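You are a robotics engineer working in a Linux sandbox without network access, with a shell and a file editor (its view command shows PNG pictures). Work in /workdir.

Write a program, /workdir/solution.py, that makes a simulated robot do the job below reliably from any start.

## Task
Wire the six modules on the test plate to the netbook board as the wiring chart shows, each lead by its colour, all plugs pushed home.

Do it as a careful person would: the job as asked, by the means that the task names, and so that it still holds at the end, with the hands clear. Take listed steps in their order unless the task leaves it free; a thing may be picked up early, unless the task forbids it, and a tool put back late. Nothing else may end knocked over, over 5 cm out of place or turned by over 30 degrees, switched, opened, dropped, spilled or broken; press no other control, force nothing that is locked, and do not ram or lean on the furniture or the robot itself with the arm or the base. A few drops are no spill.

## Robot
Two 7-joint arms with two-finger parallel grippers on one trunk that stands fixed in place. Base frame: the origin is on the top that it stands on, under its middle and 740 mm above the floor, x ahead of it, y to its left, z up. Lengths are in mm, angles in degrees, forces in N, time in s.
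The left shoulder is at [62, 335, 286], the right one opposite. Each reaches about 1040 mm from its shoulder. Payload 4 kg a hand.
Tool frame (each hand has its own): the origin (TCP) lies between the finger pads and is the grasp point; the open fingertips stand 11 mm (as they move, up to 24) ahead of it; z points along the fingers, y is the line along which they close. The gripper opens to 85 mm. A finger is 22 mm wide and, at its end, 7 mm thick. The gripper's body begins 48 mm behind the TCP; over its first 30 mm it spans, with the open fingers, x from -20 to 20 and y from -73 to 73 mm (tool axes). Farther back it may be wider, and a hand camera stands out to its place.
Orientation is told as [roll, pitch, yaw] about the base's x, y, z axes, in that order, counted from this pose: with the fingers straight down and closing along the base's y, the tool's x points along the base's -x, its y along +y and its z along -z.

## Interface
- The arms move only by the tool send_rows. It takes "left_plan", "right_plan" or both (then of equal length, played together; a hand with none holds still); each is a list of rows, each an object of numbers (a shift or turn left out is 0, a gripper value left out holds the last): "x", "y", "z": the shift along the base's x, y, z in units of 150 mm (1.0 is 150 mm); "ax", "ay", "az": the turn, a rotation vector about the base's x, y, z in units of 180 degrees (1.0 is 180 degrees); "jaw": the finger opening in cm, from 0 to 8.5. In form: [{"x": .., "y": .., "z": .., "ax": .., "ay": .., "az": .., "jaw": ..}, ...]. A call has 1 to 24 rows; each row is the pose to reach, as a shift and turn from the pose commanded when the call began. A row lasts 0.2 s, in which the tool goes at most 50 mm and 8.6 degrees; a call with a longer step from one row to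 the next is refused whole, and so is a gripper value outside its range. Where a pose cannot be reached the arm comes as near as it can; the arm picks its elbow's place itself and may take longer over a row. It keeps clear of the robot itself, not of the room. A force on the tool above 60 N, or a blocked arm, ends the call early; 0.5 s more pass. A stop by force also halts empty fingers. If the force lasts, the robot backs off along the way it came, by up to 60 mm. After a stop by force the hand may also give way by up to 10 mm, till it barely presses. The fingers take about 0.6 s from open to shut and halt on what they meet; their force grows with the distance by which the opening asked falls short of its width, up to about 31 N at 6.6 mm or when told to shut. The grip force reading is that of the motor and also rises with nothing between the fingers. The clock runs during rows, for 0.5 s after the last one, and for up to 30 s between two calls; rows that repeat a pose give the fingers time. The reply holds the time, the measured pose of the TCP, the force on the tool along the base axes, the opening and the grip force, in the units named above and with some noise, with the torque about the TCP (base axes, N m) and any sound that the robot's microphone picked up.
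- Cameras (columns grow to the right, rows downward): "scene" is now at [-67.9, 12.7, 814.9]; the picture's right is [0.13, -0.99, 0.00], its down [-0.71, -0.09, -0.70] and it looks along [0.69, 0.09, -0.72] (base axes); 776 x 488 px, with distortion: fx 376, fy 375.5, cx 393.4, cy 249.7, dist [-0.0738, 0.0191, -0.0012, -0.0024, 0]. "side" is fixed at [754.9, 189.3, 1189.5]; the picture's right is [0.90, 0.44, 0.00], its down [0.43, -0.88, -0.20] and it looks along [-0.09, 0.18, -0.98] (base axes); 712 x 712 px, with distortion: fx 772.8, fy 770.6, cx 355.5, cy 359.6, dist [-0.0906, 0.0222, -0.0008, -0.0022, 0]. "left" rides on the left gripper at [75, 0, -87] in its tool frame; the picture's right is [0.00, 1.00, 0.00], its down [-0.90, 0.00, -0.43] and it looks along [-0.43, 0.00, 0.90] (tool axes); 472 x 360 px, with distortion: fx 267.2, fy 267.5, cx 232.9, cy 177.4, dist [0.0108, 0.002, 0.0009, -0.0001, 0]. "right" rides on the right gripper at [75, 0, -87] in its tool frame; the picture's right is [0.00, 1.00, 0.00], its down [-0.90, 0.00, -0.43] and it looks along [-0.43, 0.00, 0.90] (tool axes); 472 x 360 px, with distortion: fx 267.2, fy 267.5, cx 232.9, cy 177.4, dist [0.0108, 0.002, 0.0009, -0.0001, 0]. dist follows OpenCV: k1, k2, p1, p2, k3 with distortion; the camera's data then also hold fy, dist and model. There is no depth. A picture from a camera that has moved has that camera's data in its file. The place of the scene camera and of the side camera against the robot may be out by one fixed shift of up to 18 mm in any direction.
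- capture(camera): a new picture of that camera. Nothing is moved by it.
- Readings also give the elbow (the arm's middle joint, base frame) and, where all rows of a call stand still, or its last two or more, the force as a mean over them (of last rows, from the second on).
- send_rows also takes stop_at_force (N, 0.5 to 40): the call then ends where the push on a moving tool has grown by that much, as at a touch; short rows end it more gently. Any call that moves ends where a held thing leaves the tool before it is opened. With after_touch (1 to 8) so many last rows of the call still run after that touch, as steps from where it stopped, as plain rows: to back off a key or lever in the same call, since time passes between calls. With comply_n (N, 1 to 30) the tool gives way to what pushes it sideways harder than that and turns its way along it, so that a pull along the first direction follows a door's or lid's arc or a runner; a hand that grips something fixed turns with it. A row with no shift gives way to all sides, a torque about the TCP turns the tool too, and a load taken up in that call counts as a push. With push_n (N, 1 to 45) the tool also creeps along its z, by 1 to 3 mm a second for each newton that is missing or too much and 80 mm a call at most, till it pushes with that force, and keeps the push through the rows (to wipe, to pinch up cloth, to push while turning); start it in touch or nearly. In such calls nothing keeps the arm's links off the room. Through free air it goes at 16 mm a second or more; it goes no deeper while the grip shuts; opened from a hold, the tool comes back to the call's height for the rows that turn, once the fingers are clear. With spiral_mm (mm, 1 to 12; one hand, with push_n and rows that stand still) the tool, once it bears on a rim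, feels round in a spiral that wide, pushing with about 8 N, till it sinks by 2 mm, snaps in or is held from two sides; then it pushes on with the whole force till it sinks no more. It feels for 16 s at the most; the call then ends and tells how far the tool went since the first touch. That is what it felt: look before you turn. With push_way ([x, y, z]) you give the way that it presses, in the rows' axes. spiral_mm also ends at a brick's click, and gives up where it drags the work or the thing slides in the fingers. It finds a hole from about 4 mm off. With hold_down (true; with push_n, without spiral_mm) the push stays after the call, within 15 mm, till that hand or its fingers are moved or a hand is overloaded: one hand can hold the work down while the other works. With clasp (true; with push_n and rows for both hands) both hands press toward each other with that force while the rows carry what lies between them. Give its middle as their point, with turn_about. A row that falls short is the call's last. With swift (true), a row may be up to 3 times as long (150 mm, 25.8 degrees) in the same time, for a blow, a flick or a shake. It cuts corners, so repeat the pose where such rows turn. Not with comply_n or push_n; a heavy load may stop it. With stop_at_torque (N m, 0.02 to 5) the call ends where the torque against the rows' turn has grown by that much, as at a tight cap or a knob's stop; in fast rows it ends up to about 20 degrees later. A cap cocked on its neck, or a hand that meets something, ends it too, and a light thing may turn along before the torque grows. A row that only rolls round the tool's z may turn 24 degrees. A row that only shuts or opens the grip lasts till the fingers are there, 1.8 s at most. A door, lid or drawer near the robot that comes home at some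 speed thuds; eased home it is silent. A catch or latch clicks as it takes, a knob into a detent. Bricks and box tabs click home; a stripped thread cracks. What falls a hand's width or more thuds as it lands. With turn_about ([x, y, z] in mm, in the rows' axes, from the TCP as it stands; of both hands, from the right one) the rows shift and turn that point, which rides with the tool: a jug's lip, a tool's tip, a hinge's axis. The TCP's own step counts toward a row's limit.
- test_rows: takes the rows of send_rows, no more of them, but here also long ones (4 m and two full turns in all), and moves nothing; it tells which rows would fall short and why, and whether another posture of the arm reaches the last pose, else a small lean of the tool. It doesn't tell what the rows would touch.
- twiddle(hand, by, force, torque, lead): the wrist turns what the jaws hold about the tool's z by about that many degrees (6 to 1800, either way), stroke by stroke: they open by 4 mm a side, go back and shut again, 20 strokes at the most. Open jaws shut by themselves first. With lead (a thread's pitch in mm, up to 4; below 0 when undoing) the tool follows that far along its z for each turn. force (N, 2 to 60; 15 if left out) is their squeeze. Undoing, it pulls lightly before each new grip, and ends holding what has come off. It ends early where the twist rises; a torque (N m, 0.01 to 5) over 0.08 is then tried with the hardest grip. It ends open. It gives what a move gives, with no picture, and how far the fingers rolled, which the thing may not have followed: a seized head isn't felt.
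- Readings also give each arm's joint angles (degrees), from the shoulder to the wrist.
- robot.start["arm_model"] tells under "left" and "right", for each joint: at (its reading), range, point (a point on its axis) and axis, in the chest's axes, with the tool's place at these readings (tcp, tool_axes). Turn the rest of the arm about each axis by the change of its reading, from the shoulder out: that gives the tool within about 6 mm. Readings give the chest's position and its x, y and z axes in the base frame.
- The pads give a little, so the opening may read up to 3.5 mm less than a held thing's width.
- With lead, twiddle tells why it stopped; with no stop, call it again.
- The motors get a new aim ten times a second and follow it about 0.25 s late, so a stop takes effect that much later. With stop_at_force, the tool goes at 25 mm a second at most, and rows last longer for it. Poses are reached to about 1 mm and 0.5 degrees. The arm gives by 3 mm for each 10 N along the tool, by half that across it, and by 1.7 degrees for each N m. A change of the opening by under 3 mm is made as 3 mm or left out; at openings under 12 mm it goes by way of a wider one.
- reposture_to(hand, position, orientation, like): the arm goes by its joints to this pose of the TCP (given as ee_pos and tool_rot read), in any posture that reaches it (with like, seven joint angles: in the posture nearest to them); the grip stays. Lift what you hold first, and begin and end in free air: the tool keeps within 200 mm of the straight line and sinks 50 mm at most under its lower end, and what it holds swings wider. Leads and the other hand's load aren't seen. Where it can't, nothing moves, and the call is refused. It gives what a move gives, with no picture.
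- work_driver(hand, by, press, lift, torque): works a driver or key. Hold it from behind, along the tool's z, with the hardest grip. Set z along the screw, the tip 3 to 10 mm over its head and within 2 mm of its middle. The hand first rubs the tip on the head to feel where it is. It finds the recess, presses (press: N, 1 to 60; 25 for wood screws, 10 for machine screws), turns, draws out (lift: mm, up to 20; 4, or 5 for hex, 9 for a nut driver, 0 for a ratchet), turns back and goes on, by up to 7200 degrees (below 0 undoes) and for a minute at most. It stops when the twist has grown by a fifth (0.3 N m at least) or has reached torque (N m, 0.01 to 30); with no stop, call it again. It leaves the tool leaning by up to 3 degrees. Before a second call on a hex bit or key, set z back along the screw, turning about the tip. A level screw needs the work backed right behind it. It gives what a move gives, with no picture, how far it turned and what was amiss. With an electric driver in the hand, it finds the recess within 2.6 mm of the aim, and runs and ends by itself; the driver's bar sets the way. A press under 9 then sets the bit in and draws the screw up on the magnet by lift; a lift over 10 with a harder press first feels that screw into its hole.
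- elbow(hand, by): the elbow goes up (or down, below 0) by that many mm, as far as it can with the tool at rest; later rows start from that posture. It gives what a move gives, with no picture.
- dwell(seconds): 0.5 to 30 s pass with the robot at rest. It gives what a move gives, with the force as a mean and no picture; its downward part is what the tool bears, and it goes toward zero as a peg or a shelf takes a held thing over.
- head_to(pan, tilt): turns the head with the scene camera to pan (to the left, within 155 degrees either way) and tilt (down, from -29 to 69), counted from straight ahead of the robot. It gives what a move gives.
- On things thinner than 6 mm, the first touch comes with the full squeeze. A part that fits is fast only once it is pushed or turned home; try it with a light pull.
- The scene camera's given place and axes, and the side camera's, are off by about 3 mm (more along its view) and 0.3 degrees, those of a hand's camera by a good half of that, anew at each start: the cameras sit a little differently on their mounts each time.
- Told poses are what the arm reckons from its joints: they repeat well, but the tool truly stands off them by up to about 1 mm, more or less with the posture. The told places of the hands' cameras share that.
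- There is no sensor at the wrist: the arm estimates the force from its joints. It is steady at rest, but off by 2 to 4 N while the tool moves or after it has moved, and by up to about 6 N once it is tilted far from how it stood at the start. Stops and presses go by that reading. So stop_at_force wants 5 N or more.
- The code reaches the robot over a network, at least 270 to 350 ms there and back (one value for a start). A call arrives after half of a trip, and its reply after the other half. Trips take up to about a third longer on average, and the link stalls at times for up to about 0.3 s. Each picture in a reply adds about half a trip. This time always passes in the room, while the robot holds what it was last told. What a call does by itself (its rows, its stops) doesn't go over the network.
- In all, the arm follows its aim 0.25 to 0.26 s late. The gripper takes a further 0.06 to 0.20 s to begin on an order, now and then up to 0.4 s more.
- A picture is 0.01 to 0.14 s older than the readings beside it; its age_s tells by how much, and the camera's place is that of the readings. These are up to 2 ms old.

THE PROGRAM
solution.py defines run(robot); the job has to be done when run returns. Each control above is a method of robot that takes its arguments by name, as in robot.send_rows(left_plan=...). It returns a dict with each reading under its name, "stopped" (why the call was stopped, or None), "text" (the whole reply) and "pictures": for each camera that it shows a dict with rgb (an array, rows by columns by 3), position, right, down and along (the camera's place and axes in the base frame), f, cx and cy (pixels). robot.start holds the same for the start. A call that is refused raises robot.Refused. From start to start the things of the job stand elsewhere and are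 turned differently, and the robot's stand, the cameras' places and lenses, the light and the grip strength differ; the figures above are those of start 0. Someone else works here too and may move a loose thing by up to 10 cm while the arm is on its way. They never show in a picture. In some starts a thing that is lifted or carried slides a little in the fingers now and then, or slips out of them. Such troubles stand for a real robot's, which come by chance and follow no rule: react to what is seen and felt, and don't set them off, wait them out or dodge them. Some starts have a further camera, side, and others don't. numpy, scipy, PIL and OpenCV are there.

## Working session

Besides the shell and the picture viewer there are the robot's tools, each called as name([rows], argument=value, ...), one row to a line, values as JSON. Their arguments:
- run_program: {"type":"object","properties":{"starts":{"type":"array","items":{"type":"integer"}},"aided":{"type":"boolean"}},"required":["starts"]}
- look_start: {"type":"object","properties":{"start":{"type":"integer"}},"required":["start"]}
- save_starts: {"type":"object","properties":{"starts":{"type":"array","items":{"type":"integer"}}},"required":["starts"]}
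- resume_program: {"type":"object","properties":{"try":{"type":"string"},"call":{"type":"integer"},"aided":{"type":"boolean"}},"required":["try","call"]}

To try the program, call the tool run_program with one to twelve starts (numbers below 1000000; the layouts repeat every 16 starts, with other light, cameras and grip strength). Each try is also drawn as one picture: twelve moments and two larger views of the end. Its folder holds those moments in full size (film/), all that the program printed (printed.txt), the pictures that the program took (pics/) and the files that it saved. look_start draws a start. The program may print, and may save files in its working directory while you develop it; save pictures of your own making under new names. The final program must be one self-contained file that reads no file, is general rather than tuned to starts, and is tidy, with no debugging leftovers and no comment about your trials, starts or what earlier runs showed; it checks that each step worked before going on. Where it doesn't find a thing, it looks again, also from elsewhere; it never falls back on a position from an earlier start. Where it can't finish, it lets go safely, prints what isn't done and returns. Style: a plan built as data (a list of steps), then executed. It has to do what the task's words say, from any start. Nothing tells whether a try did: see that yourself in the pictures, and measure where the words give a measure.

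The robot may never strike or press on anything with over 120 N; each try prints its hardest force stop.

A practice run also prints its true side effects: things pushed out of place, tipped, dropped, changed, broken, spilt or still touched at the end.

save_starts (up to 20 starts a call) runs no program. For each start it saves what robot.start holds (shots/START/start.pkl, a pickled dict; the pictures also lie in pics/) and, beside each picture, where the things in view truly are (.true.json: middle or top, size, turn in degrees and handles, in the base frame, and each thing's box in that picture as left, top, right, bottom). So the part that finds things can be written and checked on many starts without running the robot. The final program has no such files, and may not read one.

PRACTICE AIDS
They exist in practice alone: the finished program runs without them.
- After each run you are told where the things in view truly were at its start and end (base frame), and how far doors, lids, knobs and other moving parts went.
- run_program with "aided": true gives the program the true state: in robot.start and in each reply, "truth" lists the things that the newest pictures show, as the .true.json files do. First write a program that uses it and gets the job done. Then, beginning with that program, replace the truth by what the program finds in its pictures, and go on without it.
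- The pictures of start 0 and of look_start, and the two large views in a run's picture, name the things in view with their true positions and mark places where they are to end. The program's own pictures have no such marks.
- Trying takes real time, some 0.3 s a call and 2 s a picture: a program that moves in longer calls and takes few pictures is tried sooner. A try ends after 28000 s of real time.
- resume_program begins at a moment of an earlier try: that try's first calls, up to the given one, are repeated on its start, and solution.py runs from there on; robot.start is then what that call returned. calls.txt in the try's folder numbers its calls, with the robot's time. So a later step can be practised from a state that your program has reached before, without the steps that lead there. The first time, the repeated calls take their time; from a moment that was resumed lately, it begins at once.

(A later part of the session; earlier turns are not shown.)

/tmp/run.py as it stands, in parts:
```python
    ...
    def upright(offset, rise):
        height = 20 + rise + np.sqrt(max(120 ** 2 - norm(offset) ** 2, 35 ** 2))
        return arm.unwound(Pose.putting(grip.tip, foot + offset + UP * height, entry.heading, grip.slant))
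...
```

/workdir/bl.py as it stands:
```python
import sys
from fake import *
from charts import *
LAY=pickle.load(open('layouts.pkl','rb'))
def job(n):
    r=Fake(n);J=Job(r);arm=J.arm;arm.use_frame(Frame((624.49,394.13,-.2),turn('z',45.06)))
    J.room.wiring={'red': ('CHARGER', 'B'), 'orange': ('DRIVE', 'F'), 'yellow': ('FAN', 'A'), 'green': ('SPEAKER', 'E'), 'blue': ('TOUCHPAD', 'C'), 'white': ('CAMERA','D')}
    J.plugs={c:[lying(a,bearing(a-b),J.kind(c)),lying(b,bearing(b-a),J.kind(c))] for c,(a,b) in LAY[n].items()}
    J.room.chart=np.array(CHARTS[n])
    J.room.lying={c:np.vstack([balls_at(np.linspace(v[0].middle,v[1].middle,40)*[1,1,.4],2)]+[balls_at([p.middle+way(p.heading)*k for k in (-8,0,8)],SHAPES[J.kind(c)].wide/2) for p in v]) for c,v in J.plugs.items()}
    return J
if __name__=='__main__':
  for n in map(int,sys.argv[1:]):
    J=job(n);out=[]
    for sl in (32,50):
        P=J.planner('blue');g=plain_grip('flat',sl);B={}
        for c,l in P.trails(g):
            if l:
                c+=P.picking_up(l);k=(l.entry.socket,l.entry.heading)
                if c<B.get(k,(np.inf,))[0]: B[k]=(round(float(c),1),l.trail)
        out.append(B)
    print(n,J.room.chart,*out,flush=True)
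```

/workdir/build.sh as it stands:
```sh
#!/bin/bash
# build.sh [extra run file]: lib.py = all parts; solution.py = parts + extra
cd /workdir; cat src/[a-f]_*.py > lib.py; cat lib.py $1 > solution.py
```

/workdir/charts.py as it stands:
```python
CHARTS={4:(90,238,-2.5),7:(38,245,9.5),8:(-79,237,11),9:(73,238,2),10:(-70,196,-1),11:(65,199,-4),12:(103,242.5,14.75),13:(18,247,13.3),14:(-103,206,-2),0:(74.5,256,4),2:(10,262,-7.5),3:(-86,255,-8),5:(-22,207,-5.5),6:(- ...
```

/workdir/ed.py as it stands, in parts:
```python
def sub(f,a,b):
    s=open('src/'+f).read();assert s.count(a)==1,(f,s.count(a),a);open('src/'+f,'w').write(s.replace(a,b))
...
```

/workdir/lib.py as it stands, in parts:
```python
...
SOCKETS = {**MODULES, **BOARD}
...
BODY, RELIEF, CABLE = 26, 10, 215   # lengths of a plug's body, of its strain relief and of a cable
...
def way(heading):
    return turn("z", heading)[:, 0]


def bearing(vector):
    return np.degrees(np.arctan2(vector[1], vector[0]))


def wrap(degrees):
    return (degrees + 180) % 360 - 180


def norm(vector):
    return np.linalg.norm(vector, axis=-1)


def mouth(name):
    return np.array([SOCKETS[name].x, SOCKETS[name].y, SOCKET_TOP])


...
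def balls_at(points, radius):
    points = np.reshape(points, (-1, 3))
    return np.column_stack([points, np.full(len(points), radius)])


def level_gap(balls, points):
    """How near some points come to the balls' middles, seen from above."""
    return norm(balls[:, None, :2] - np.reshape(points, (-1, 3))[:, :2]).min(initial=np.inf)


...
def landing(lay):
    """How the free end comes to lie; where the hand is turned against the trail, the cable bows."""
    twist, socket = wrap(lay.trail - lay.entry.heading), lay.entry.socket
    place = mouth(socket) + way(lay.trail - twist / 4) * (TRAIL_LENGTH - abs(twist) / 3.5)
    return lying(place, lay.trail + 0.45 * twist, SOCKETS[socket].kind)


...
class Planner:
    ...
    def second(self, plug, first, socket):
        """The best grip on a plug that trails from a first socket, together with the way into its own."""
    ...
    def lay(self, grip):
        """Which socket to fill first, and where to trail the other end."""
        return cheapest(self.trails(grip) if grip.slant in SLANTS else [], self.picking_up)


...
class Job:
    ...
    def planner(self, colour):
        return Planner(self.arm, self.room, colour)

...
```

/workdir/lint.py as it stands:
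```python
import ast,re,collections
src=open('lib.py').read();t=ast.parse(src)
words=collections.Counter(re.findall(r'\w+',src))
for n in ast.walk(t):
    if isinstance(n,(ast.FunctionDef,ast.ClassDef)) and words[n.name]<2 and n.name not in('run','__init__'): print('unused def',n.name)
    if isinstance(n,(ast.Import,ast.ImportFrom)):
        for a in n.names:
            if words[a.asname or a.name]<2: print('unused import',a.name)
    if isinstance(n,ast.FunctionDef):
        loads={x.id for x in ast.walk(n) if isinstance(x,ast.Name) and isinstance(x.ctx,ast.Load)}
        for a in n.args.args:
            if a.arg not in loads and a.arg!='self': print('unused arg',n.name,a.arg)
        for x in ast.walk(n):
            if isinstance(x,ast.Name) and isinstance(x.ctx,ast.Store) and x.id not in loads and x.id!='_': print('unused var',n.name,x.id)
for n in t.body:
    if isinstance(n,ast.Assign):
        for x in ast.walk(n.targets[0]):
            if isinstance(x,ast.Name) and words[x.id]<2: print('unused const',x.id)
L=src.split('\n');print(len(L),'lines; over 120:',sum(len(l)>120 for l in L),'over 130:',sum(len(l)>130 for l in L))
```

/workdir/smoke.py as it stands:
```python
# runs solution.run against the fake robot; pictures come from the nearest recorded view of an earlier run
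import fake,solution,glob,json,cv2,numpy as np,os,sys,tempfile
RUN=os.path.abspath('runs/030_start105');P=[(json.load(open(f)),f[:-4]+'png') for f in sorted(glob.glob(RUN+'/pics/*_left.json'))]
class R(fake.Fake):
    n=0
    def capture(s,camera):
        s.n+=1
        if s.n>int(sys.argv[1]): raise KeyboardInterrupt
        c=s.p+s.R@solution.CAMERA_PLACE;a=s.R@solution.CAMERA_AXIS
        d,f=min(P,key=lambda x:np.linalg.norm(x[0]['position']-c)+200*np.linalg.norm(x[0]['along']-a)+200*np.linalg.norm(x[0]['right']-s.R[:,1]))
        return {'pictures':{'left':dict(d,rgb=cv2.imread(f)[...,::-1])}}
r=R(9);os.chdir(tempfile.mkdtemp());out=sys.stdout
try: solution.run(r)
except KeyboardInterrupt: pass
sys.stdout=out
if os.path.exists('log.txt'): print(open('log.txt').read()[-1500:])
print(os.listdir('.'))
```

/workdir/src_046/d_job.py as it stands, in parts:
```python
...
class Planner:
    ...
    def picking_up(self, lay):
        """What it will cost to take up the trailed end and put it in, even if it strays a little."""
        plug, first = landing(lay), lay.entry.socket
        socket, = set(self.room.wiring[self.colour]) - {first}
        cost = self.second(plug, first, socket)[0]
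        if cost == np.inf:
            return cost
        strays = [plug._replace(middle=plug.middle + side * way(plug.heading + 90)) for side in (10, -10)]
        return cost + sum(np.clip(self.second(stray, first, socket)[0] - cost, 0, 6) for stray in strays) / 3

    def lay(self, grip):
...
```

```bash
cd /workdir; cat src/a_base.py src/f_run.py; cat e12.py; cat e13.py; cat e4.py; cat dev.py
```

```text
"""Wire the six modules of the test plate to the netbook board, as the wiring chart shows.

The left arm does the work. It finds the plate, reads the chart, and then, lead by lead, picks
one plug up with the fingers slanted along it, lays the other end on a free part of the bench,
pushes the first plug home, and does the same with the second.

Lengths are in mm and angles in degrees. Unless said otherwise, places are in the plate's frame:
the origin is on the bench under the plate's middle, x runs from CAMERA to FAN, y toward the chart.
"""
from collections import namedtuple
from contextlib import contextmanager, suppress
from copy import copy
from functools import lru_cache
from itertools import islice, permutations, product

import cv2
import numpy as np
from scipy.optimize import least_squares
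from scipy.spatial.transform import Rotation

# ---------------------------------------------------------------- the parts

Socket = namedtuple("Socket", "x y kind")
MODULES = {
    "CAMERA": Socket(-100, 72, "flat"), "FAN": Socket(100, 72, "barrel"),
    "SPEAKER": Socket(-100, 0, "jack"), "DRIVE": Socket(100, 0, "flat"),
    "TOUCHPAD": Socket(-100, -72, "flat"), "CHARGER": Socket(100, -72, "barrel"),
}
BOARD = {
    "A": Socket(-32, 58, "barrel"), "B": Socket(32, 58, "barrel"),
    "C": Socket(-32, 0, "flat"), "D": Socket(32, 0, "flat"),
    "E": Socket(-32, -58, "jack"), "F": Socket(32, -58, "flat"),
}
SOCKETS = {**MODULES, **BOARD}
SOCKET_TOP = 30.4
PLATE_HALF, PLATE_TOP = (170, 115), 9
BOARD_HALF, BOARD_TOP = (49, 86), 14
BENCH = (-385, 415, -203, 500)      # the free top round the plate: left, right, front, back

Shape = namedtuple("Shape", "wide thick tip bevel")
SHAPES = {"flat": Shape(17, 9, 9, 0.8), "barrel": Shape(11, 11, 10, 2.0), "jack": Shape(11, 11, 14, 2.0)}
BODY, RELIEF, CABLE = 26, 10, 215   # lengths of a plug's body, of its strain relief and of a cable
SEATED = 42.0                       # height of the body's middle when a plug is home

HUES = {"red": 0, "orange": 23, "yellow": 47, "green": 137, "blue": 222}
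COLOURS = list(HUES) + ["white"]
MISFIT_MOST = 0.33                  # of a plug's model to a picture of it

CHART_SIZE, CHART_LEAN = (420, 300), 60
CHART_SCALE, CHART_MIDDLE = 1.1, 130    # the chart draws the sockets to this scale, this far up

UP = np.array([0.0, 0.0, 1.0])
TOOL_DOWN = np.diag([-1.0, 1.0, -1.0])
CAMERA_PLACE = np.array([75.0, 0.0, -87.0])
CAMERA_AXIS = np.array([-0.431, 0.0, 0.902])


class Trouble(Exception):
    """A step did not work out."""


class Jam(Trouble):
    """A move was given up because a joint would have come to its end."""


# ---------------------------------------------------------------- geometry

def turn(axis, degrees):
    c, s = np.cos(np.radians(degrees)), np.sin(np.radians(degrees))
    if axis == "x":
        return np.array([[1, 0, 0], [0, c, -s], [0, s, c]])
    if axis == "y":
        return np.array([[c, 0, s], [0, 1, 0], [-s, 0, c]])
    return np.array([[c, -s, 0], [s, c, 0], [0, 0, 1]])


def way(heading):
    return turn("z", heading)[:, 0]


def bearing(vector):
    return np.degrees(np.arctan2(vector[1], vector[0]))


def wrap(degrees):
    return (degrees + 180) % 360 - 180


def norm(vector):
    return np.linalg.norm(vector, axis=-1)


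def mouth(name):
    return np.array([SOCKETS[name].x, SOCKETS[name].y, SOCKET_TOP])


def ground(place):
    """The height of what a thing lies on: the board, the plate or the bench."""
    levels = (BOARD_HALF, BOARD_TOP), (PLATE_HALF, PLATE_TOP)
    return next((top for half, top in levels if (abs(place[:2]) < half).all()), 0)


class Frame:
    """A frame that stands in the robot's base frame."""

    def __init__(self, origin=(0, 0, 0), axes=np.eye(3)):
        self.origin, self.axes = np.array(origin, float), np.array(axes)

    def inside(self, place, axes):
        return (np.asarray(place, float) - self.origin) @ self.axes, self.axes.T @ axes

    def moved(self, shift, axes):
        return Frame(self.origin + self.axes @ shift, self.axes @ axes)


class Plug(namedtuple("Plug", "middle heading pitch roll")):
    """A loose plug: its body's middle, where its tip points, how far that dips, and its roll."""

    @property
    def axes(self):
        return turn("z", self.heading) @ turn("y", self.pitch) @ turn("x", self.roll)


# ---------------------------------------------------------------- the plan

Step = namedtuple("Step", "words action tries arguments ready", defaults=((), lambda job: True))
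ROUNDS = 4

PREPARATION = [
    Step("find the plate", Job.find_plate, 1 + len(HEAD_PANS)),
    Step("read the chart", Job.read_chart, len(CHART_VIEWS)),
    Step("measure the sockets", Job.calibrate, 4),
    Step("look the bench over", Job.survey_bench, 3),
]
INSPECTION = Step("look the plugs over", Job.inspect, 3)


def wiring_plan(job):
    """Flat plugs leave the hand least choice and go first, in the easiest order; then the rest, front to back."""
    def strain(order):
        return sum(effort(colour, frozenset(order[:index])) ** 2 for index, colour in enumerate(order))

    effort = lru_cache(job.effort)
    wiring = job.room.wiring
    colours = sorted(wiring, key=lambda colour: [SOCKETS[name].y for name in reversed(wiring[colour])])
    flat = min(permutations(colour for colour in colours if job.kind(colour) == "flat"), key=strain)
    return [Step(f"wire the {colour} lead", Job.wire, 8, (colour,), Job.has_room)
            for colour in [*flat, *(colour for colour in colours if colour not in flat)]]


def carry_out(job, step):
    """Carries a step out, and lets go and tries again where it fails; gives whether it is done."""
    job.room.failures.clear()
    for job.attempt in range(step.tries):
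        try:
            step.action(job, *step.arguments)
            return True
        except (Trouble, job.robot.Refused) as trouble:
            print(f"Trying to {step.words}: {trouble}")
            job.recover()
            if job.arm.popped:
                break
    return False


def execute(job, plan):
    """Carries a plan out, unless a plug is heard coming out; a step that is not ready lets later ones go first."""
    waiting = list(plan)
    while waiting and not job.arm.popped:
        step = next((step for step in waiting if step.ready(job, *step.arguments)), waiting[0])
        waiting.remove(step)
        carry_out(job, step)


def run(robot):
    job = Job(robot)
    for step in PREPARATION:
        if not carry_out(job, step):
            print(f"Not done: could not {step.words}; nothing is wired.")
            return
    for _ in range(ROUNDS):
        execute(job, wiring_plan(job))
        carry_out(job, INSPECTION)
        if job.room.seated == set(SOCKETS):
            break
    job.recover()
    for colour, pair in job.room.wiring.items():
        for socket in set(pair) - job.room.seated:
            print(f"Not done: the {colour} lead is not in {socket}.")
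import os
_tr=Planner.trails
def trails(self,grip):
    o=list(_tr(self,grip))
    if self.colour=='green': o=[(c,l) for c,l in o if l and l.entry.socket=='SPEAKER' and 185<=l.trail<=215] or o
    return o
Planner.trails=trails
def main(robot):
    VERB[0]=0
    J=Job(robot);JOB[0]=J
    for step in PREPARATION: carry_out(J,step)
    carry_out(J,Step('wire blue',Job.wire,3,('blue',)))
    J.room.seated|=set("D F CAMERA DRIVE".split())
    carry_out(J,Step('wire green',Job.wire,2,('green',)))
    for h,l in ((270,15),(90,10)):
        J.view_from(Pose.viewing(mouth('E')+[-25,20,10],220,h,l,10))
    pickle.dump((robot.start['arm_model'],robot.start['chest position'],REC),open('rec.pkl','wb'))
import os,inspect,textwrap
S=int(os.getcwd().split('start')[-1]) if 'start' in os.getcwd() else 0
VAR=S//16%4
def bring_over(self, grip, first, entry, back=False):
    def upright(offset, rise):
        height = 20 + rise + np.sqrt(max(120 ** 2 - norm(offset) ** 2, 35 ** 2))
        return arm.unwound(Pose.putting(grip.tip, foot + offset + UP * height, entry.heading, grip.slant))
    arm = self.arm
    foot, across = mouth(first) * [1, 1, 0], mouth(entry.socket) - mouth(first)
    end = arm.unwound(Pose.putting(grip.tip, mouth(entry.socket) + UP * 18, entry.heading, grip.slant))
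    out = bearing(grip.pose.place - foot)
    passing = [0.25 * across, 0.6 * across];r1,r2=((0,0),(0,22),(25,25),(0,38))[VAR]
    stops = [grip.pose.shifted(UP * 3), grip.pose.shifted(UP * 50 - 25 * way(out)),
             Pose.putting(grip.middle, foot + 80 * way(out) + UP * (140+r1), grip.pose.heading, -20),
             Pose.putting(grip.middle, foot + passing[0] + UP * (150+r1), end.heading, -5),
             upright(passing[1], r1), upright(across, r2), end]
    print('NEED',VAR,[round(cable_needed(first,grip,p)) for p in stops])
    _, lifted, *vias, above, end = stops[::-1] if back else stops
    most = max(175, *(cable_needed(first, grip, pose) + 4 for pose in (lifted, above)))
    arm.go(lifted, speed=80)
    self.move(above, [vias], speed=130, rules=[lambda pose: cable_needed(first, grip, pose) < most], then=[end])
    snap(self);arm.go(end, speed=80);snap(self)
def snap(J):
    with suppress(J.robot.Refused): J.robot.capture(camera='side')
Job.bring_over=bring_over
def main(robot):
    VERB[0]=0
    J=Job(robot);JOB[0]=J
    for step in PREPARATION: carry_out(J,step)
    carry_out(J,Step('wire blue',Job.wire,3,('blue',)))
    for h,l in ((270,15),(90,10)):
        J.view_from(Pose.viewing(mouth('E')+[-25,20,10],220,h,l,10))
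_ways=Router.ways
def ways(self,vias,target,then,manner):
    for p in _ways(self,vias,target,then,manner):
        if manner!=POISED: print('   LAX',manner,self.arm.reply['clock'],np.degrees(self.arm.angles).round(),'to',target.place.round(),round(target.heading),round(target.lean))
        yield p
Router.ways=ways
_steer=Arm.steer
def steer(self,*a,**k):
    try: _steer(self,*a,**k)
    except Jam: print('   JAM',self.reply['clock'],np.degrees(self.angles).round());TROUBLES.append('jam');raise
Arm.steer=steer
REC=[];_rows=Arm.rows
def rows(self,poses):
    REC.append(dict(t=self.reply['clock'],q0=self.angles,poses=[self.in_base(p) for p in poses],aim=self.aim));return _rows(self,poses)
Arm.rows=rows
_go2=Arm.go
def go(self,*a,**k):
    try: _go2(self,*a,**k)
    finally:
        if REC and 'q1' not in REC[-1]: REC[-1].update(q1=self.angles,t1=self.reply['clock'])
Arm.go=go
def main(robot):
    VERB[0]=0
    try: real_run(robot)
    finally: pickle.dump((robot.start['arm_model'],robot.start['chest position'],REC),open('rec.pkl','wb'))


# ---------------- dev hooks
import pickle
VERB=[1];np.set_printoptions(suppress=True)
_go=Arm.go
def go(self,*a,**k):
    try: _go(self,*a,**k)
    finally:
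        r=self.reply;p=self.actual;el=self.frame.inside(r['left_elbow'],np.eye(3))[0]
        ex=[l for l in r['text'].split('\n') if not l.startswith(('left_','right_','clock','chest','head ','left joints','right joints'))]
        odd=[l for l in ex if l.strip() and 'snap' not in l]
        (VERB[0] or odd) and print(f"t={r['clock']} {p.place.round(1)} h{p.heading:.0f} l{p.lean:.0f} e{(p.place-self.pose.place).round(1)} f{self.force.round(0)} g{self.gap} q567{np.round(r['left_joint angles'][4:]).astype(int)} sw{self.chain.swing(self.angles):.0f}",r['stopped'] or '',*ex)
Arm.go=go
def note(self,tag,col,grip,cam='left'):
    print('   at',tag,self.arm.reply['clock'],'gap',self.arm.gap)
    if 'truth' not in self.robot.start: return
    try: d=self.robot.capture(camera=cam)
    except self.robot.Refused: return
    place,axes=self.arm.frame.inside(*self.arm.told())
    for t in d.get('truth',[]):
        if t['name']==col+' plug':
            c=(self.arm.frame.inside(t['centre'],np.eye(3))[0]-place)@axes
            e=(c-grip.middle)@turn('y',grip.slant)-UP*SHAPES[self.kind(col)].tip/2
            if norm(e)<30: print('   NOTE',tag,e.round(1),'tilt',t['tilt'],'yaw',round(t['yaw']-45))
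Job.note=note
def setup(robot):
    J=Job(robot);J.find_plate();J.read_chart();print(J.room.chart,J.room.wiring);J.calibrate()
    print('FRAME',J.arm.frame.origin.round(2),Rotation.from_matrix(J.arm.frame.axes).as_euler('xyz',degrees=True).round(2),J.arm.mount.round(2))
    return J
_tidy=Arm.tidy
def tidy(self,**k):
    a=self.reply;_tidy(self,**k);b=self.reply
    if a is not b and VERB[0]: print('TIDY',a['clock'],b['clock'],np.round(a['left_joint angles']),np.round(b['left_joint angles']),np.round(self.told()[0]-self.aim[0],1))
Arm.tidy=tidy
def quick(robot):
    J=Job(robot);arm=J.arm;arm.use_frame(Frame((624.49,394.13,-.2),turn('z',45.06)));arm.mount=np.array([-0.63,0.21,0.72,-0.26,0.02,0])
    J.room.chart=np.array([-13,207,1.25]);J.room.wiring={'red': ('CHARGER', 'B'), 'orange': ('DRIVE', 'F'), 'yellow': ('FAN', 'A'), 'green': ('SPEAKER', 'E'), 'blue': ('TOUCHPAD', 'C'), 'white': ('CAMERA','D')}
    arm.go(arm.pose.shifted(UP * max(320 - arm.pose.place[2], 0)));arm.go(arm.unwound(Pose(np.array([-30, 20, 320]), 270, -10)));J.recentre()
    return J
def truth(J,col,S,tag,cam='side'):
    d=J.robot.capture(camera=cam);o=[]
    for t in d.get('truth',[]):
        if t['name']==col+' plug':
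            c=J.arm.frame.inside(t['centre'],np.eye(3))[0]
            o.append((c[2],f"{c.round()} r{norm((c-S)[:2]):.0f} b{bearing(c-S)%360:.0f} yaw{t['yaw']-45:.0f} tilt{t['tilt']}"))
    print(tag,d.get('taken'),min(o)[1] if o else None)
def resumed(robot,frame=((624.42,394.02,-.31),45.02),mount=(-0.22,0.02,0.99,-0.27,-0.07,0.02),chart=(-13,207,1.25)):
    if 'arm_model' not in robot.start: robot.start['arm_model']=MODEL;robot.start['chest position']=CHEST
    J=Job(robot);arm=J.arm;arm.use_frame(Frame(frame[0],turn('z',frame[1])));arm.mount=np.array(mount);arm.jaw=min(85,arm.gap) if robot.start['left_grasp_force']<10 else 0
    J.room.chart=np.array(chart);J.room.wiring={'red': ('CHARGER', 'B'), 'orange': ('DRIVE', 'F'), 'yellow': ('FAN', 'A'), 'green': ('SPEAKER', 'E'), 'blue': ('TOUCHPAD', 'C'), 'white': ('CAMERA','D')}
    return J
MODEL={'left': {'at': [-31.05, 22.71, 11.12, 82.15, -4.42, 75.54, -137.55], 'range': [[-175.0, 175.0], [-126.0, 126.0], [-175.0, 175.0], [2.0, 145.0], [-175.0, 175.0], [-117.0, 117.0], [-175.0, 175.0]], 'point': [[60.0, 330.0, -128.3], [57.2, 334.6, 0.0], [123.5, 382.0, 194.1], [197.3, 419.1, 387.7], [350.5, 550.5, 335.3], [426.3, 619.6, 308.8], [426.5, 619.5, 141.4]], 'axis': [[0.0, 0.0, -1.0], [-0.5158, 0.8567, 0.0], [0.3308, 0.1992, 0.9225], [-0.6586, 0.7488, 0.0745], [0.7147, 0.6534, -0.2493], [-0.6748, 0.738, -0.0002], [0.0004, 0.0001, -1.0]], 'slides': [False, False, False, False, False, False, False], 'tcp': [426.6, 619.5, -0.7], 'tool_axes': [[-1.0, 0.0003, -0.0004], [0.0003, 1.0, 0.0001], [0.0004, 0.0001, -1.0]]}, 'right': {'at': [-29.7, 26.95, -42.91, 91.34, 19.24, 69.3, 162.94], 'range': [[-175.0, 175.0], [-126.0, 126.0], [-175.0, 175.0], [2.0, 145.0], [-175.0, 175.0], [-117.0, 117.0], [-175.0, 175.0]], 'point': [[60.0, -330.0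, -128.3], [57.3, -334.7, 0.0], [137.0, -387.4, 187.6], [218.8, -428.7, 377.1], [404.3, -365.8, 305.5], [499.0, -336.7, 268.2], [499.1, -336.5, 100.7]], 'axis': [[0.0, 0.0, 1.0], [0.4954, 0.8686, 0.0], [-0.3936, 0.2245, -0.8914], [-0.1643, 0.9369, 0.3085], [-0.895, -0.2731, 0.3527], [-0.2918, 0.9565, 0.0003], [-0.0006, -0.0005, 1.0]], 'slides': [False, False, False, False, False, False, False], 'tcp': [499.1, -336.4, -41.3], 'tool_axes': [[-1.0, 0.0016, -0.0006], [0.0016, 1.0, 0.0005], [0.0006, 0.0005, -1.0]]}}
CHEST=[-0.4, 0.4, 285.9]
import sys,traceback
real_run=run
_execute=carry_out
def carry_out(job,step):
    print('==',step.words,job.arm.reply['clock']);ok=_execute(job,step);JOB[0]=job
    if step.action is Job.calibrate: J=job;print(J.room.chart);print('FRAME',J.arm.frame.origin.round(2),Rotation.from_matrix(J.arm.frame.axes).as_euler('xyz',degrees=True).round(2),J.arm.mount.round(2))
    return ok
JOB=[None];TROUBLES=[]
_recover=Job.recover
def recover(self):
    e=sys.exc_info()[1]
    if e: TROUBLES.append(f"{self.arm.reply['clock']:.0f}:{str(e)[:40]}");print('TROUBLE',self.arm.reply['clock'],' < '.join(x.name for x in traceback.extract_tb(e.__traceback__)[::-1][:6]),self.arm.pose.place.round(),round(self.arm.pose.heading),round(self.arm.pose.lean),'gap',self.arm.gap)
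    if e:
        a=self.arm;pickle.dump(dict(reply={k:v for k,v in a.reply.items() if k!='pictures'},aim=a.aim,pose=tuple(a.pose),frame=(a.frame.origin,a.frame.axes),jaw=a.jaw,mount=a.mount,room=self.room.__dict__,move=MOVE[:],model=self.robot.start['arm_model'],chest=self.robot.start['chest position']),open(f"trouble_{a.reply['clock']:.0f}.pkl",'wb'))
    _recover(self)
Job.recover=recover
MOVE=[];_move=Job.move
def move(self,target,choices,*a,**k):
    MOVE[:]=[tuple(target),[[tuple(p) for p in c] for c in choices]];_move(self,target,choices,*a,**k)
Job.move=move
def run(robot):
    out=sys.stdout;sys.stdout=open('log.txt','w',buffering=1)
    try: main(robot);res='END '+(str(len(JOB[0].room.seated)) if JOB[0] else '')+' '+' | '.join(TROUBLES)
    except Exception as e:
        traceback.print_exc(file=sys.stdout);res=repr(e)+' '+' < '.join(x.name for x in traceback.extract_tb(e.__traceback__)[::-1][:5])
    sys.stdout=out;print(res[:300])
# ---- prints
def _after(cls,name,f):
    g=getattr(cls,name)
    def h(self,*a,**k):
        r=g(self,*a,**k);f(self,r,*a);return r
    setattr(cls,name,h)
def _before(cls,name,f):
    g=getattr(cls,name)
    def h(self,*a,**k):
        f(self,*a);return g(self,*a,**k)
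    setattr(cls,name,h)
_fit=fit_plug
def fit_plug(views,colour,*a):
    p,m=_fit(views,colour,*a);print('   fit',len(views),colour,p.middle.round(1),np.round(p[1:],1),round(m,3));return p,m
_after(Job,'push',lambda s,r,grip,idle,*a:print('   push',round(r[0],1),(s.arm.force-idle).round(),s.arm.placed(grip.tip)[:2].round(1),r[1],s.arm.snapped))
_after(Job,'is_caught',lambda s,r,*a:s.arm.snapped or print('   caught?',r))
_before(Job,'grasp',lambda s,g:print('   grip at',g.pose.at(g.middle).round(),'h',round(g.pose.heading),'slant',g.slant,'jaw',round(g.jaw),'t',s.arm.reply['clock']))
_before(Job,'insert',lambda s,g,c,e:print('   insert',e,'t',s.arm.reply['clock'],'gap',s.arm.gap))
_before(Job,'lay_anew',lambda s,*a:print('   lay anew'))
_after(Planner,'aside',lambda s,r,*a:print('   aside',r[-1]))
_before(Job,'carry',lambda s,t,p:print('   carry to',p[0].place.round(),round(p[0].heading)))
_bare=is_bare
def is_bare(view,name):
    r=_bare(view,name)
    if r: print('   BARE',name)
    return r
```

```bash
cd /workdir; ./build.sh /dev/null; cat ed.py; cat > tw.py <<'E'
from bl import *
def tw(P,lay):
    plug,first=landing(lay),lay.entry.socket
    socket,=set(P.room.wiring[P.colour])-{first}
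    c,(g,e)=P.second(plug,first,socket)
    out=bearing(g.pose.place-mouth(first));orbit=wrap(bearing(mouth(socket)-mouth(first))-out)
    h=P.upright(g,mouth(socket),e.heading).heading
    return round(2*orbit-(h-g.pose.heading)),round(orbit),round(h-g.pose.heading),e.heading
for n in map(int,sys.argv[1:]):
    J=job(n);P=J.planner('blue')
    o=[]
    for p in J.plugs['blue']:
        c,g=P.first(p)
        if g is not None:
            lc,l=P.lay(g)
            o.append(f"{c:.1f} sl{g.slant} "+(f"{l.entry.socket}-{l.entry.heading} tr{l.trail} tw{tw(P,l)}" if l else 'aside'))
    print(n,*o,sep=' | ',flush=True)
E
(OMP_NUM_THREADS=1 python3 tw.py 0 1 2 3 4 5 6 7 > /tmp/a.txt &  OMP_NUM_THREADS=1 python3 tw.py 8 9 10 11 12 13 14 15 > /tmp/b.txt; wait); cat /tmp/a.txt /tmp/b.txt
```

```text
def sub(f,a,b):
    s=open('src/'+f).read();assert s.count(a)==1,(f,s.count(a),a);open('src/'+f,'w').write(s.replace(a,b))
def cut(f,a,b,new):
    s=open('src/'+f).read();assert s.count(a)==1,a;i=s.index(a);j=s.index(b,i) if b else len(s);open('src/'+f,'w').write(s[:i]+new+s[j:])
0 | 2.0 sl32 C-90 tr75 tw(272, 147, 22, 270) | 5.6 sl32 C-90 tr75 tw(272, 147, 22, 270)
1 | 3.0 sl38 C-270 tr310 tw(-264, -71, 122, 270) | 7.3 sl38 C-270 tr310 tw(-264, -71, 122, 270)
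2 | 1.4 sl32 C-90 tr70 tw(272, 150, 29, 270) | 5.8 sl32 C-90 tr70 tw(272, 150, 29, 270)
3 | 7.3 sl38 C-270 tr310 tw(-264, -71, 122, 270) | 3.1 sl32 C-90 tr65 tw(271, 154, 36, 270)
4 | 1.1 sl32 C-90 tr65 tw(271, 154, 36, 270) | 6.9 sl32 C-90 tr65 tw(271, 154, 36, 270)
5 | 3.0 sl38 C-270 tr310 tw(-264, -71, 122, 270) | 4.2 sl32 C-90 tr50 tw(270, 164, 58, 270)
6 | 3.1 sl32 C-90 tr65 tw(271, 154, 36, 270) | 7.0 sl32 C-90 tr65 tw(271, 154, 36, 270)
7 | 4.7 sl32 C-90 tr65 tw(271, 154, 36, 270) | 5.1 sl32 C-90 tr65 tw(271, 154, 36, 270)
8 | 6.6 sl38 C-270 tr310 tw(-264, -71, 122, 270) | 15.2 sl38 C-270 tr310 tw(-264, -71, 122, 270)
9 | 6.6 sl32 C-90 tr70 tw(272, 150, 29, 270) | 5.7 sl32 C-90 tr70 tw(272, 150, 29, 270)
10 | 3.6 sl44 C-270 tr310 tw(-264, -71, 122, 270) | 6.8 sl32 C-270 tr310 tw(-264, -71, 122, 270)
11 | 2.9 sl38 C-270 tr310 tw(-264, -71, 122, 270) | 7.1 sl38 C-270 tr310 tw(-264, -71, 122, 270)
12 | 3.2 sl32 C-90 tr65 tw(271, 154, 36, 270) | 5.7 sl32 C-90 tr65 tw(271, 154, 36, 270)
13 | 5.8 sl44 C-270 tr310 tw(-264, -71, 122, 270) | 2.7 sl32 C-90 tr70 tw(272, 150, 29, 270)
14 | 6.5 sl38 C-270 tr310 tw(-264, -71, 122, 270) | 6.8 sl50 C-270 tr310 tw(-264, -71, 122, 270)
15 | 6.8 sl50 C-270 tr310 tw(-264, -71, 122, 270) | 5.7 sl50 C-270 tr310 tw(-264, -71, 122, 270)
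```

```bash
cd /workdir; ls runs | tail -30; for r in runs/04[126]_start*; do [ -f $r/log.txt ] && echo $r $(( ${r##*start} % 16 )) $(awk '/== wire the blue/{f=1;next} /^==/{f=0} f' $r/log.txt | grep -E 'insert' | sed -E "s/.*socket='([A-Z]+)', heading=([0-9]+).*/\1-\2/") ; done
```

```text
044_start59
044_start60
045_start17
045_start18
045_start19
045_start22
045_start28
045_start29
045_start31
045_start43
046_start548
046_start549
046_start550
046_start551
046_start552
046_start553
046_start554
046_start555
046_start556
046_start557
046_start558
046_start559
047_start111
047_start127
047_start15
047_start31
047_start47
047_start63
047_start79
047_start95
runs/041_start524 12 C-90 TOUCHPAD-270
runs/041_start525 13 C-90 TOUCHPAD-270
runs/041_start526 14 C-270 TOUCHPAD-270
runs/041_start527 15 C-270 TOUCHPAD-270
runs/041_start528 0 C-90 TOUCHPAD-270
runs/041_start529 1 C-270 TOUCHPAD-270
runs/041_start530 2 C-90 TOUCHPAD-270
runs/041_start531 3 C-90 TOUCHPAD-270
runs/041_start532 4 C-90 TOUCHPAD-270
runs/041_start533 5 C-270 TOUCHPAD-270
runs/041_start534 6 C-90 TOUCHPAD-270
runs/041_start535 7 C-270 TOUCHPAD-270
runs/042_start536 8 C-90 TOUCHPAD-270
runs/042_start537 9 C-90 TOUCHPAD-270
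runs/042_start538 10 C-270 TOUCHPAD-270
runs/042_start539 11 C-90 TOUCHPAD-270
runs/042_start540 12 C-90 TOUCHPAD-270
runs/042_start541 13 C-90 TOUCHPAD-270
runs/042_start542 14 C-270 TOUCHPAD-270
runs/042_start543 15 C-270 TOUCHPAD-270
runs/042_start544 0 C-90 TOUCHPAD-270
runs/042_start545 1 C-270 TOUCHPAD-270
runs/042_start546 2 C-90 TROUBLE 397.0 halt < go < go < go < withdraw < insert [-33. -58. 106.] 90 38 gap 26.8 TOUCHPAD-270 TROUBLE 520.4 insert < h < second_end < wire < carry_out [ 28. 165. 78.] 236 -52 gap 26.8 TOUCHPAD-0 TROUBLE 771.7 insert < h < second_end < wire < carry_out [ 4. 155. 88.] 180 -30 gap 18.8 C-90 TOUCHPAD-270
runs/042_start547 3 C-90 TOUCHPAD-270
runs/046_start548 4 C-90 TOUCHPAD-270
runs/046_start549 5 C-90 TOUCHPAD-270
runs/046_start550 6 C-90 TOUCHPAD-270
runs/046_start551 7 C-90 TOUCHPAD-270
runs/046_start552 8 C-90 TOUCHPAD-270
runs/046_start553 9 C-90 TOUCHPAD-270
runs/046_start554 10 C-270 TOUCHPAD-270
runs/046_start555 11 C-90 TOUCHPAD-270
runs/046_start556 12 C-90 TOUCHPAD-270
runs/046_start557 13 C-90 TOUCHPAD-270
runs/046_start558 14 C-270 TOUCHPAD-0
runs/046_start559 15 C-270 TOUCHPAD-270
```

```bash
cd /workdir; grep -n "def level_gap" -A8 src/c_arm.py; grep -n "def trailing" -A10 src/c_arm.py; grep -n "^class Room" -A95 src/c_arm.py
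```

```text
394:def level_gap(balls, points):
395-    """How near some points come to the balls' middles, seen from above."""
396-    return norm(balls[:, None, :2] - np.reshape(points, (-1, 3))[:, :2]).min(initial=np.inf)
397-
398-
399-def seated_plug(name):
400-    return np.array([(*mouth(name) + UP * height, radius) for height, radius in ((8, 8), (17, 8), (26, 4), (33, 3))])
401-
402-
409:def trailing(socket, place):
410-    """The rough course of a cable from a seated plug to one that lies on the bench."""
411-    share = np.linspace(0.03, 0.6, 14)[:, None]
412-    height = np.interp(share, (0, 0.05, 0.13, 0.23, 0.4, 0.6), (65, 82, 85, 68, 36, 14))
413-    return (mouth(socket) * (1 - share) + place * share) * [1, 1, 0] + UP * height
414-
415-
416-class Room:
417-    """What the hand has to keep clear of."""
418-
419-    def __init__(self):
416:class Room:
417-    """What the hand has to keep clear of."""
418-
419-    def __init__(self):
420-        self.chart, self.wiring, self.seated = None, {}, set()
421-        self.lying, self.trail, self.failures = {}, np.zeros((0, 3)), []
422-        fixed = [balls_at(level_grid(mouth(name), 7, 7, SOCKET_TOP - 4), 4) for name in SOCKETS]
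423-        fixed += [balls_at(level_grid((1.36 * x, y), 18, 9, 24), 5) for x, y, _ in MODULES.values()]
424-        fixed.append(balls_at(level_grid((0, 28), 10, 10, 18), 4))
425-        for half, top in ((PLATE_HALF, PLATE_TOP), (BOARD_HALF, BOARD_TOP)):
426-            slab = level_grid((0, 0), np.subtract(half, 3), 4, top - 4)
427-            fixed += [balls_at(edge, 3.5) for edge in (slab[0], slab[-1], slab[:, 0], slab[:, -1])]
428-        fixed.append(balls_at(level_grid((BENCH[0] - 150, 0), (144, 140), 12, 32), 8))
429-        self.fixed = np.vstack(fixed)
430-
431-    @contextmanager
432-    def trying(self, place):
433-        """Remembers a plug's place if what is tried with it fails."""
434-        try:
435-            yield
436-        except Trouble:
437-            self.failures.append(place)
438-            raise
439-
440-    def ill_luck(self, place):
441-        """What it costs to try a plug at a place where that has failed before."""
442-        return (0, 4, np.inf)[min(sum(norm((place - other)[:2]) < 25 for other in self.failures), 2)]
443-
444-    def chart_gap(self, points):
445-        """How far points are from the chart and its stand."""
446-        if self.chart is None:
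447-            return np.full(len(points), np.inf)
448-        local = (points - [*self.chart[:2], 0]) @ turn("z", self.chart[2])
449-        across, up, out = (local @ turn("x", CHART_LEAN)).T
450-        beyond = np.array([abs(across) - CHART_SIZE[0] / 2, up - CHART_SIZE[1], out]).T
451-        behind = local[:, 1] - CHART_SIZE[1] * np.cos(np.radians(CHART_LEAN)) - 30
452-        return np.maximum(norm(np.maximum(beyond, 0)) + np.minimum(beyond.max(1), 0), behind)
453-
454-    def chart_hides(self, eye, points):
455-        """Which points lie behind the chart, as seen from somewhere."""
456-        axes = turn("z", self.chart[2]) @ turn("x", CHART_LEAN)
457-        eye, points = ((place - [*self.chart[:2], 0]) @ axes for place in (eye, points))
458-        share = eye[2] / (eye[2] - points[..., 2:] + 1e-9)
459-        across, up, _ = np.moveaxis(eye + share * (points - eye), -1, 0)
460-        on_chart = (abs(across) < CHART_SIZE[0] / 2 + 6) & (up < CHART_SIZE[1] + 6) & (up > -6)
461-        return on_chart & (abs(share[..., 0] - 0.5) < 0.5)
462-
463-    def hard(self):
464-        return np.vstack([self.fixed, *map(seated_plug, self.seated)])
465-
466-    def wired(self):
467-        return balls_at([sag(*pair) for pair in self.wiring.values() if self.seated >= set(pair)], 4)
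468-
469-    def cables(self):
470-        return np.vstack([balls_at(self.trail, 4), self.wired()])
471-
472-    def tall(self):
473-        """The seated plugs and their cables."""
474-        return np.vstack([self.cables(), *map(seated_plug, self.seated)])
475-
476-    def loose(self, but=None):
477-        return np.vstack([np.zeros((0, 4))] + [balls for colour, balls in self.lying.items() if colour != but])
478-
479-    def free(self, points):
480-        """Which points are over the bare bench."""
481-        x, y = points[..., 0], points[..., 1]
482-        on_bench = (x > BENCH[0]) & (x < BENCH[1] - 6) & (y > BENCH[2]) & (y < BENCH[3])
483-        off_plate = (abs(x) > PLATE_HALF[0]) | (abs(y) > PLATE_HALF[1])
484-        return on_bench & off_plate & (self.chart_gap(points.reshape(-1, 3)).reshape(x.shape) > 3)
485-
486-    def free_in(self, view):
487-        """The test for points that are over the bare bench and in a view's sight."""
488-        return lambda points: self.free(points) & ~self.chart_hides(view.place, points)
489-
490-    def gap_at(self, points, colour):
491-        """How much bare bench is round some points, up to 30 mm."""
492-        x, y = points[:, 0], points[:, 1]
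493-        gaps = [x - BENCH[0], BENCH[1] - x, y - BENCH[2], self.chart_gap(points),
494-                np.maximum(abs(x) - PLATE_HALF[0], abs(y) - PLATE_HALF[1])]
495-        others = self.loose(but=colour)
496-        return (norm(others[:, None, :2] - points[:, :2]) - others[:, 3:] - 12).min(initial=min(np.min(gaps), 30))
497-
498-    def room_for(self, pose, jaw, posture, shoulder):
499-        """The arm's margin to the chart and the walls; next to the shoulder, the upper arm bulges to its left."""
500-        wrist, elbow, corners = posture.wrist, posture.elbow, hand_corners(jaw)
501-        limbs = np.vstack([np.linspace(pose.at(-190 * UP), wrist, 4), np.linspace(wrist, elbow, 6)])
502-        upper = np.linspace(shoulder, elbow, 15)
503-        bulge = upper[2:7] + 42 * way(bearing(elbow - shoulder) + 90)
504-        balls = np.vstack([np.column_stack([pose.at(corners[:, :3]), corners[:, 3]]),
505-                           balls_at(limbs, 54), balls_at(bulge, 58), balls_at(upper[6::2], 90)])
506-        gaps = np.min([self.chart_gap(balls[:, :3]), BENCH[1] + 12 - balls[:, 0], BENCH[3] + 12 - balls[:, 1]], 0)
507-        return (gaps - balls[:, 3]).min()
508-
509-
510-POISED, SURE, RISKY = range(3)     # a way keeps off the wrist's dead point, passes it on a sure side, or anyhow
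511-
```

```bash
cd /workdir; python3 - <<'E'
from ed import *
sub('d_job.py','''        return cost + sum(np.clip(self.second(stray, first, socket)[0] - cost, 0, 6) for stray in strays) / 3
''','''        straying = sum(np.clip(self.second(stray, first, socket)[0] - cost, 0, 6) for stray in strays) / 3
        return cost + straying + self.sagging(plug, first, socket)

    def sagging(self, plug, first, socket):
        """A slack cable sags to the side from which its plug is brought; that costs if a bare socket lies there."""
        across = mouth(socket) - mouth(first)
        side = np.sign(wrap(bearing(plug.middle - mouth(first)) - bearing(across)))
        bare = balls_at([mouth(name) for name in set(SOCKETS) - self.room.seated], 0)
        gap = level_gap(bare, mouth(first) + across / 2 + 30 * side * way(bearing(across) + 90))
        return 0.7 * max(16 - gap, 0) * (norm(across) < CABLE / 2)
''')
E
./build.sh /dev/null; (OMP_NUM_THREADS=1 python3 tw.py 0 1 2 3 4 5 6 7 > /tmp/a.txt &  OMP_NUM_THREADS=1 python3 tw.py 8 9 10 11 12 13 14 15 > /tmp/b.txt; wait); cat /tmp/a.txt /tmp/b.txt | sed -E 's/ tw\([^)]*\)//g'
```

```text
0 | 2.0 sl32 C-90 tr75 | 5.6 sl32 C-90 tr75
1 | 3.4 sl32 C-90 tr55 | 7.4 sl32 C-90 tr55
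2 | 1.4 sl32 C-90 tr70 | 5.8 sl32 C-90 tr70
3 | 8.7 sl38 C-90 tr90 | 3.1 sl32 C-90 tr65
4 | 1.1 sl32 C-90 tr65 | 6.9 sl32 C-90 tr65
5 | 3.8 sl32 C-90 tr50 | 4.2 sl32 C-90 tr50
6 | 3.1 sl32 C-90 tr65 | 7.0 sl32 C-90 tr65
7 | 4.7 sl32 C-90 tr65 | 5.1 sl32 C-90 tr65
8 | 7.2 sl32 C-90 tr65 | 16.6 sl38 C-90 tr90
9 | 6.6 sl32 C-90 tr70 | 5.7 sl32 C-90 tr70
10 | 6.2 sl44 C-270 tr310 | 7.7 sl32 C-90 tr50
11 | 3.3 sl32 C-90 tr50 | 7.6 sl32 C-90 tr50
12 | 3.2 sl32 C-90 tr65 | 5.7 sl32 C-90 tr65
13 | 8.4 sl44 C-270 tr310 | 2.7 sl32 C-90 tr70
14 | 7.7 sl38 C-90 tr50 | 8.2 sl32 C-90 tr50
15 | 9.4 sl38 C-90 tr85 | 7.4 sl32 C-90 tr65
```

```bash
cd /workdir; python3 lint.py; cat dev.py e4.py > /tmp/run.py; ./build.sh /tmp/run.py; OMP_NUM_THREADS=1 timeout 500 python3 smoke.py 17 2>&1 | tail -5; cp -r src src_048
```

```text
1868 lines; over 120: 0 over 130: 0
      dev 5.0 at z 204.0
      dev 5.0 at z 204.0
   fit 1 blue [-87.8 -69.8  14. ] [-177.8    2.5   91.5] 0.452

['log.txt', 'rec.pkl', 'trouble_56.pkl']
```

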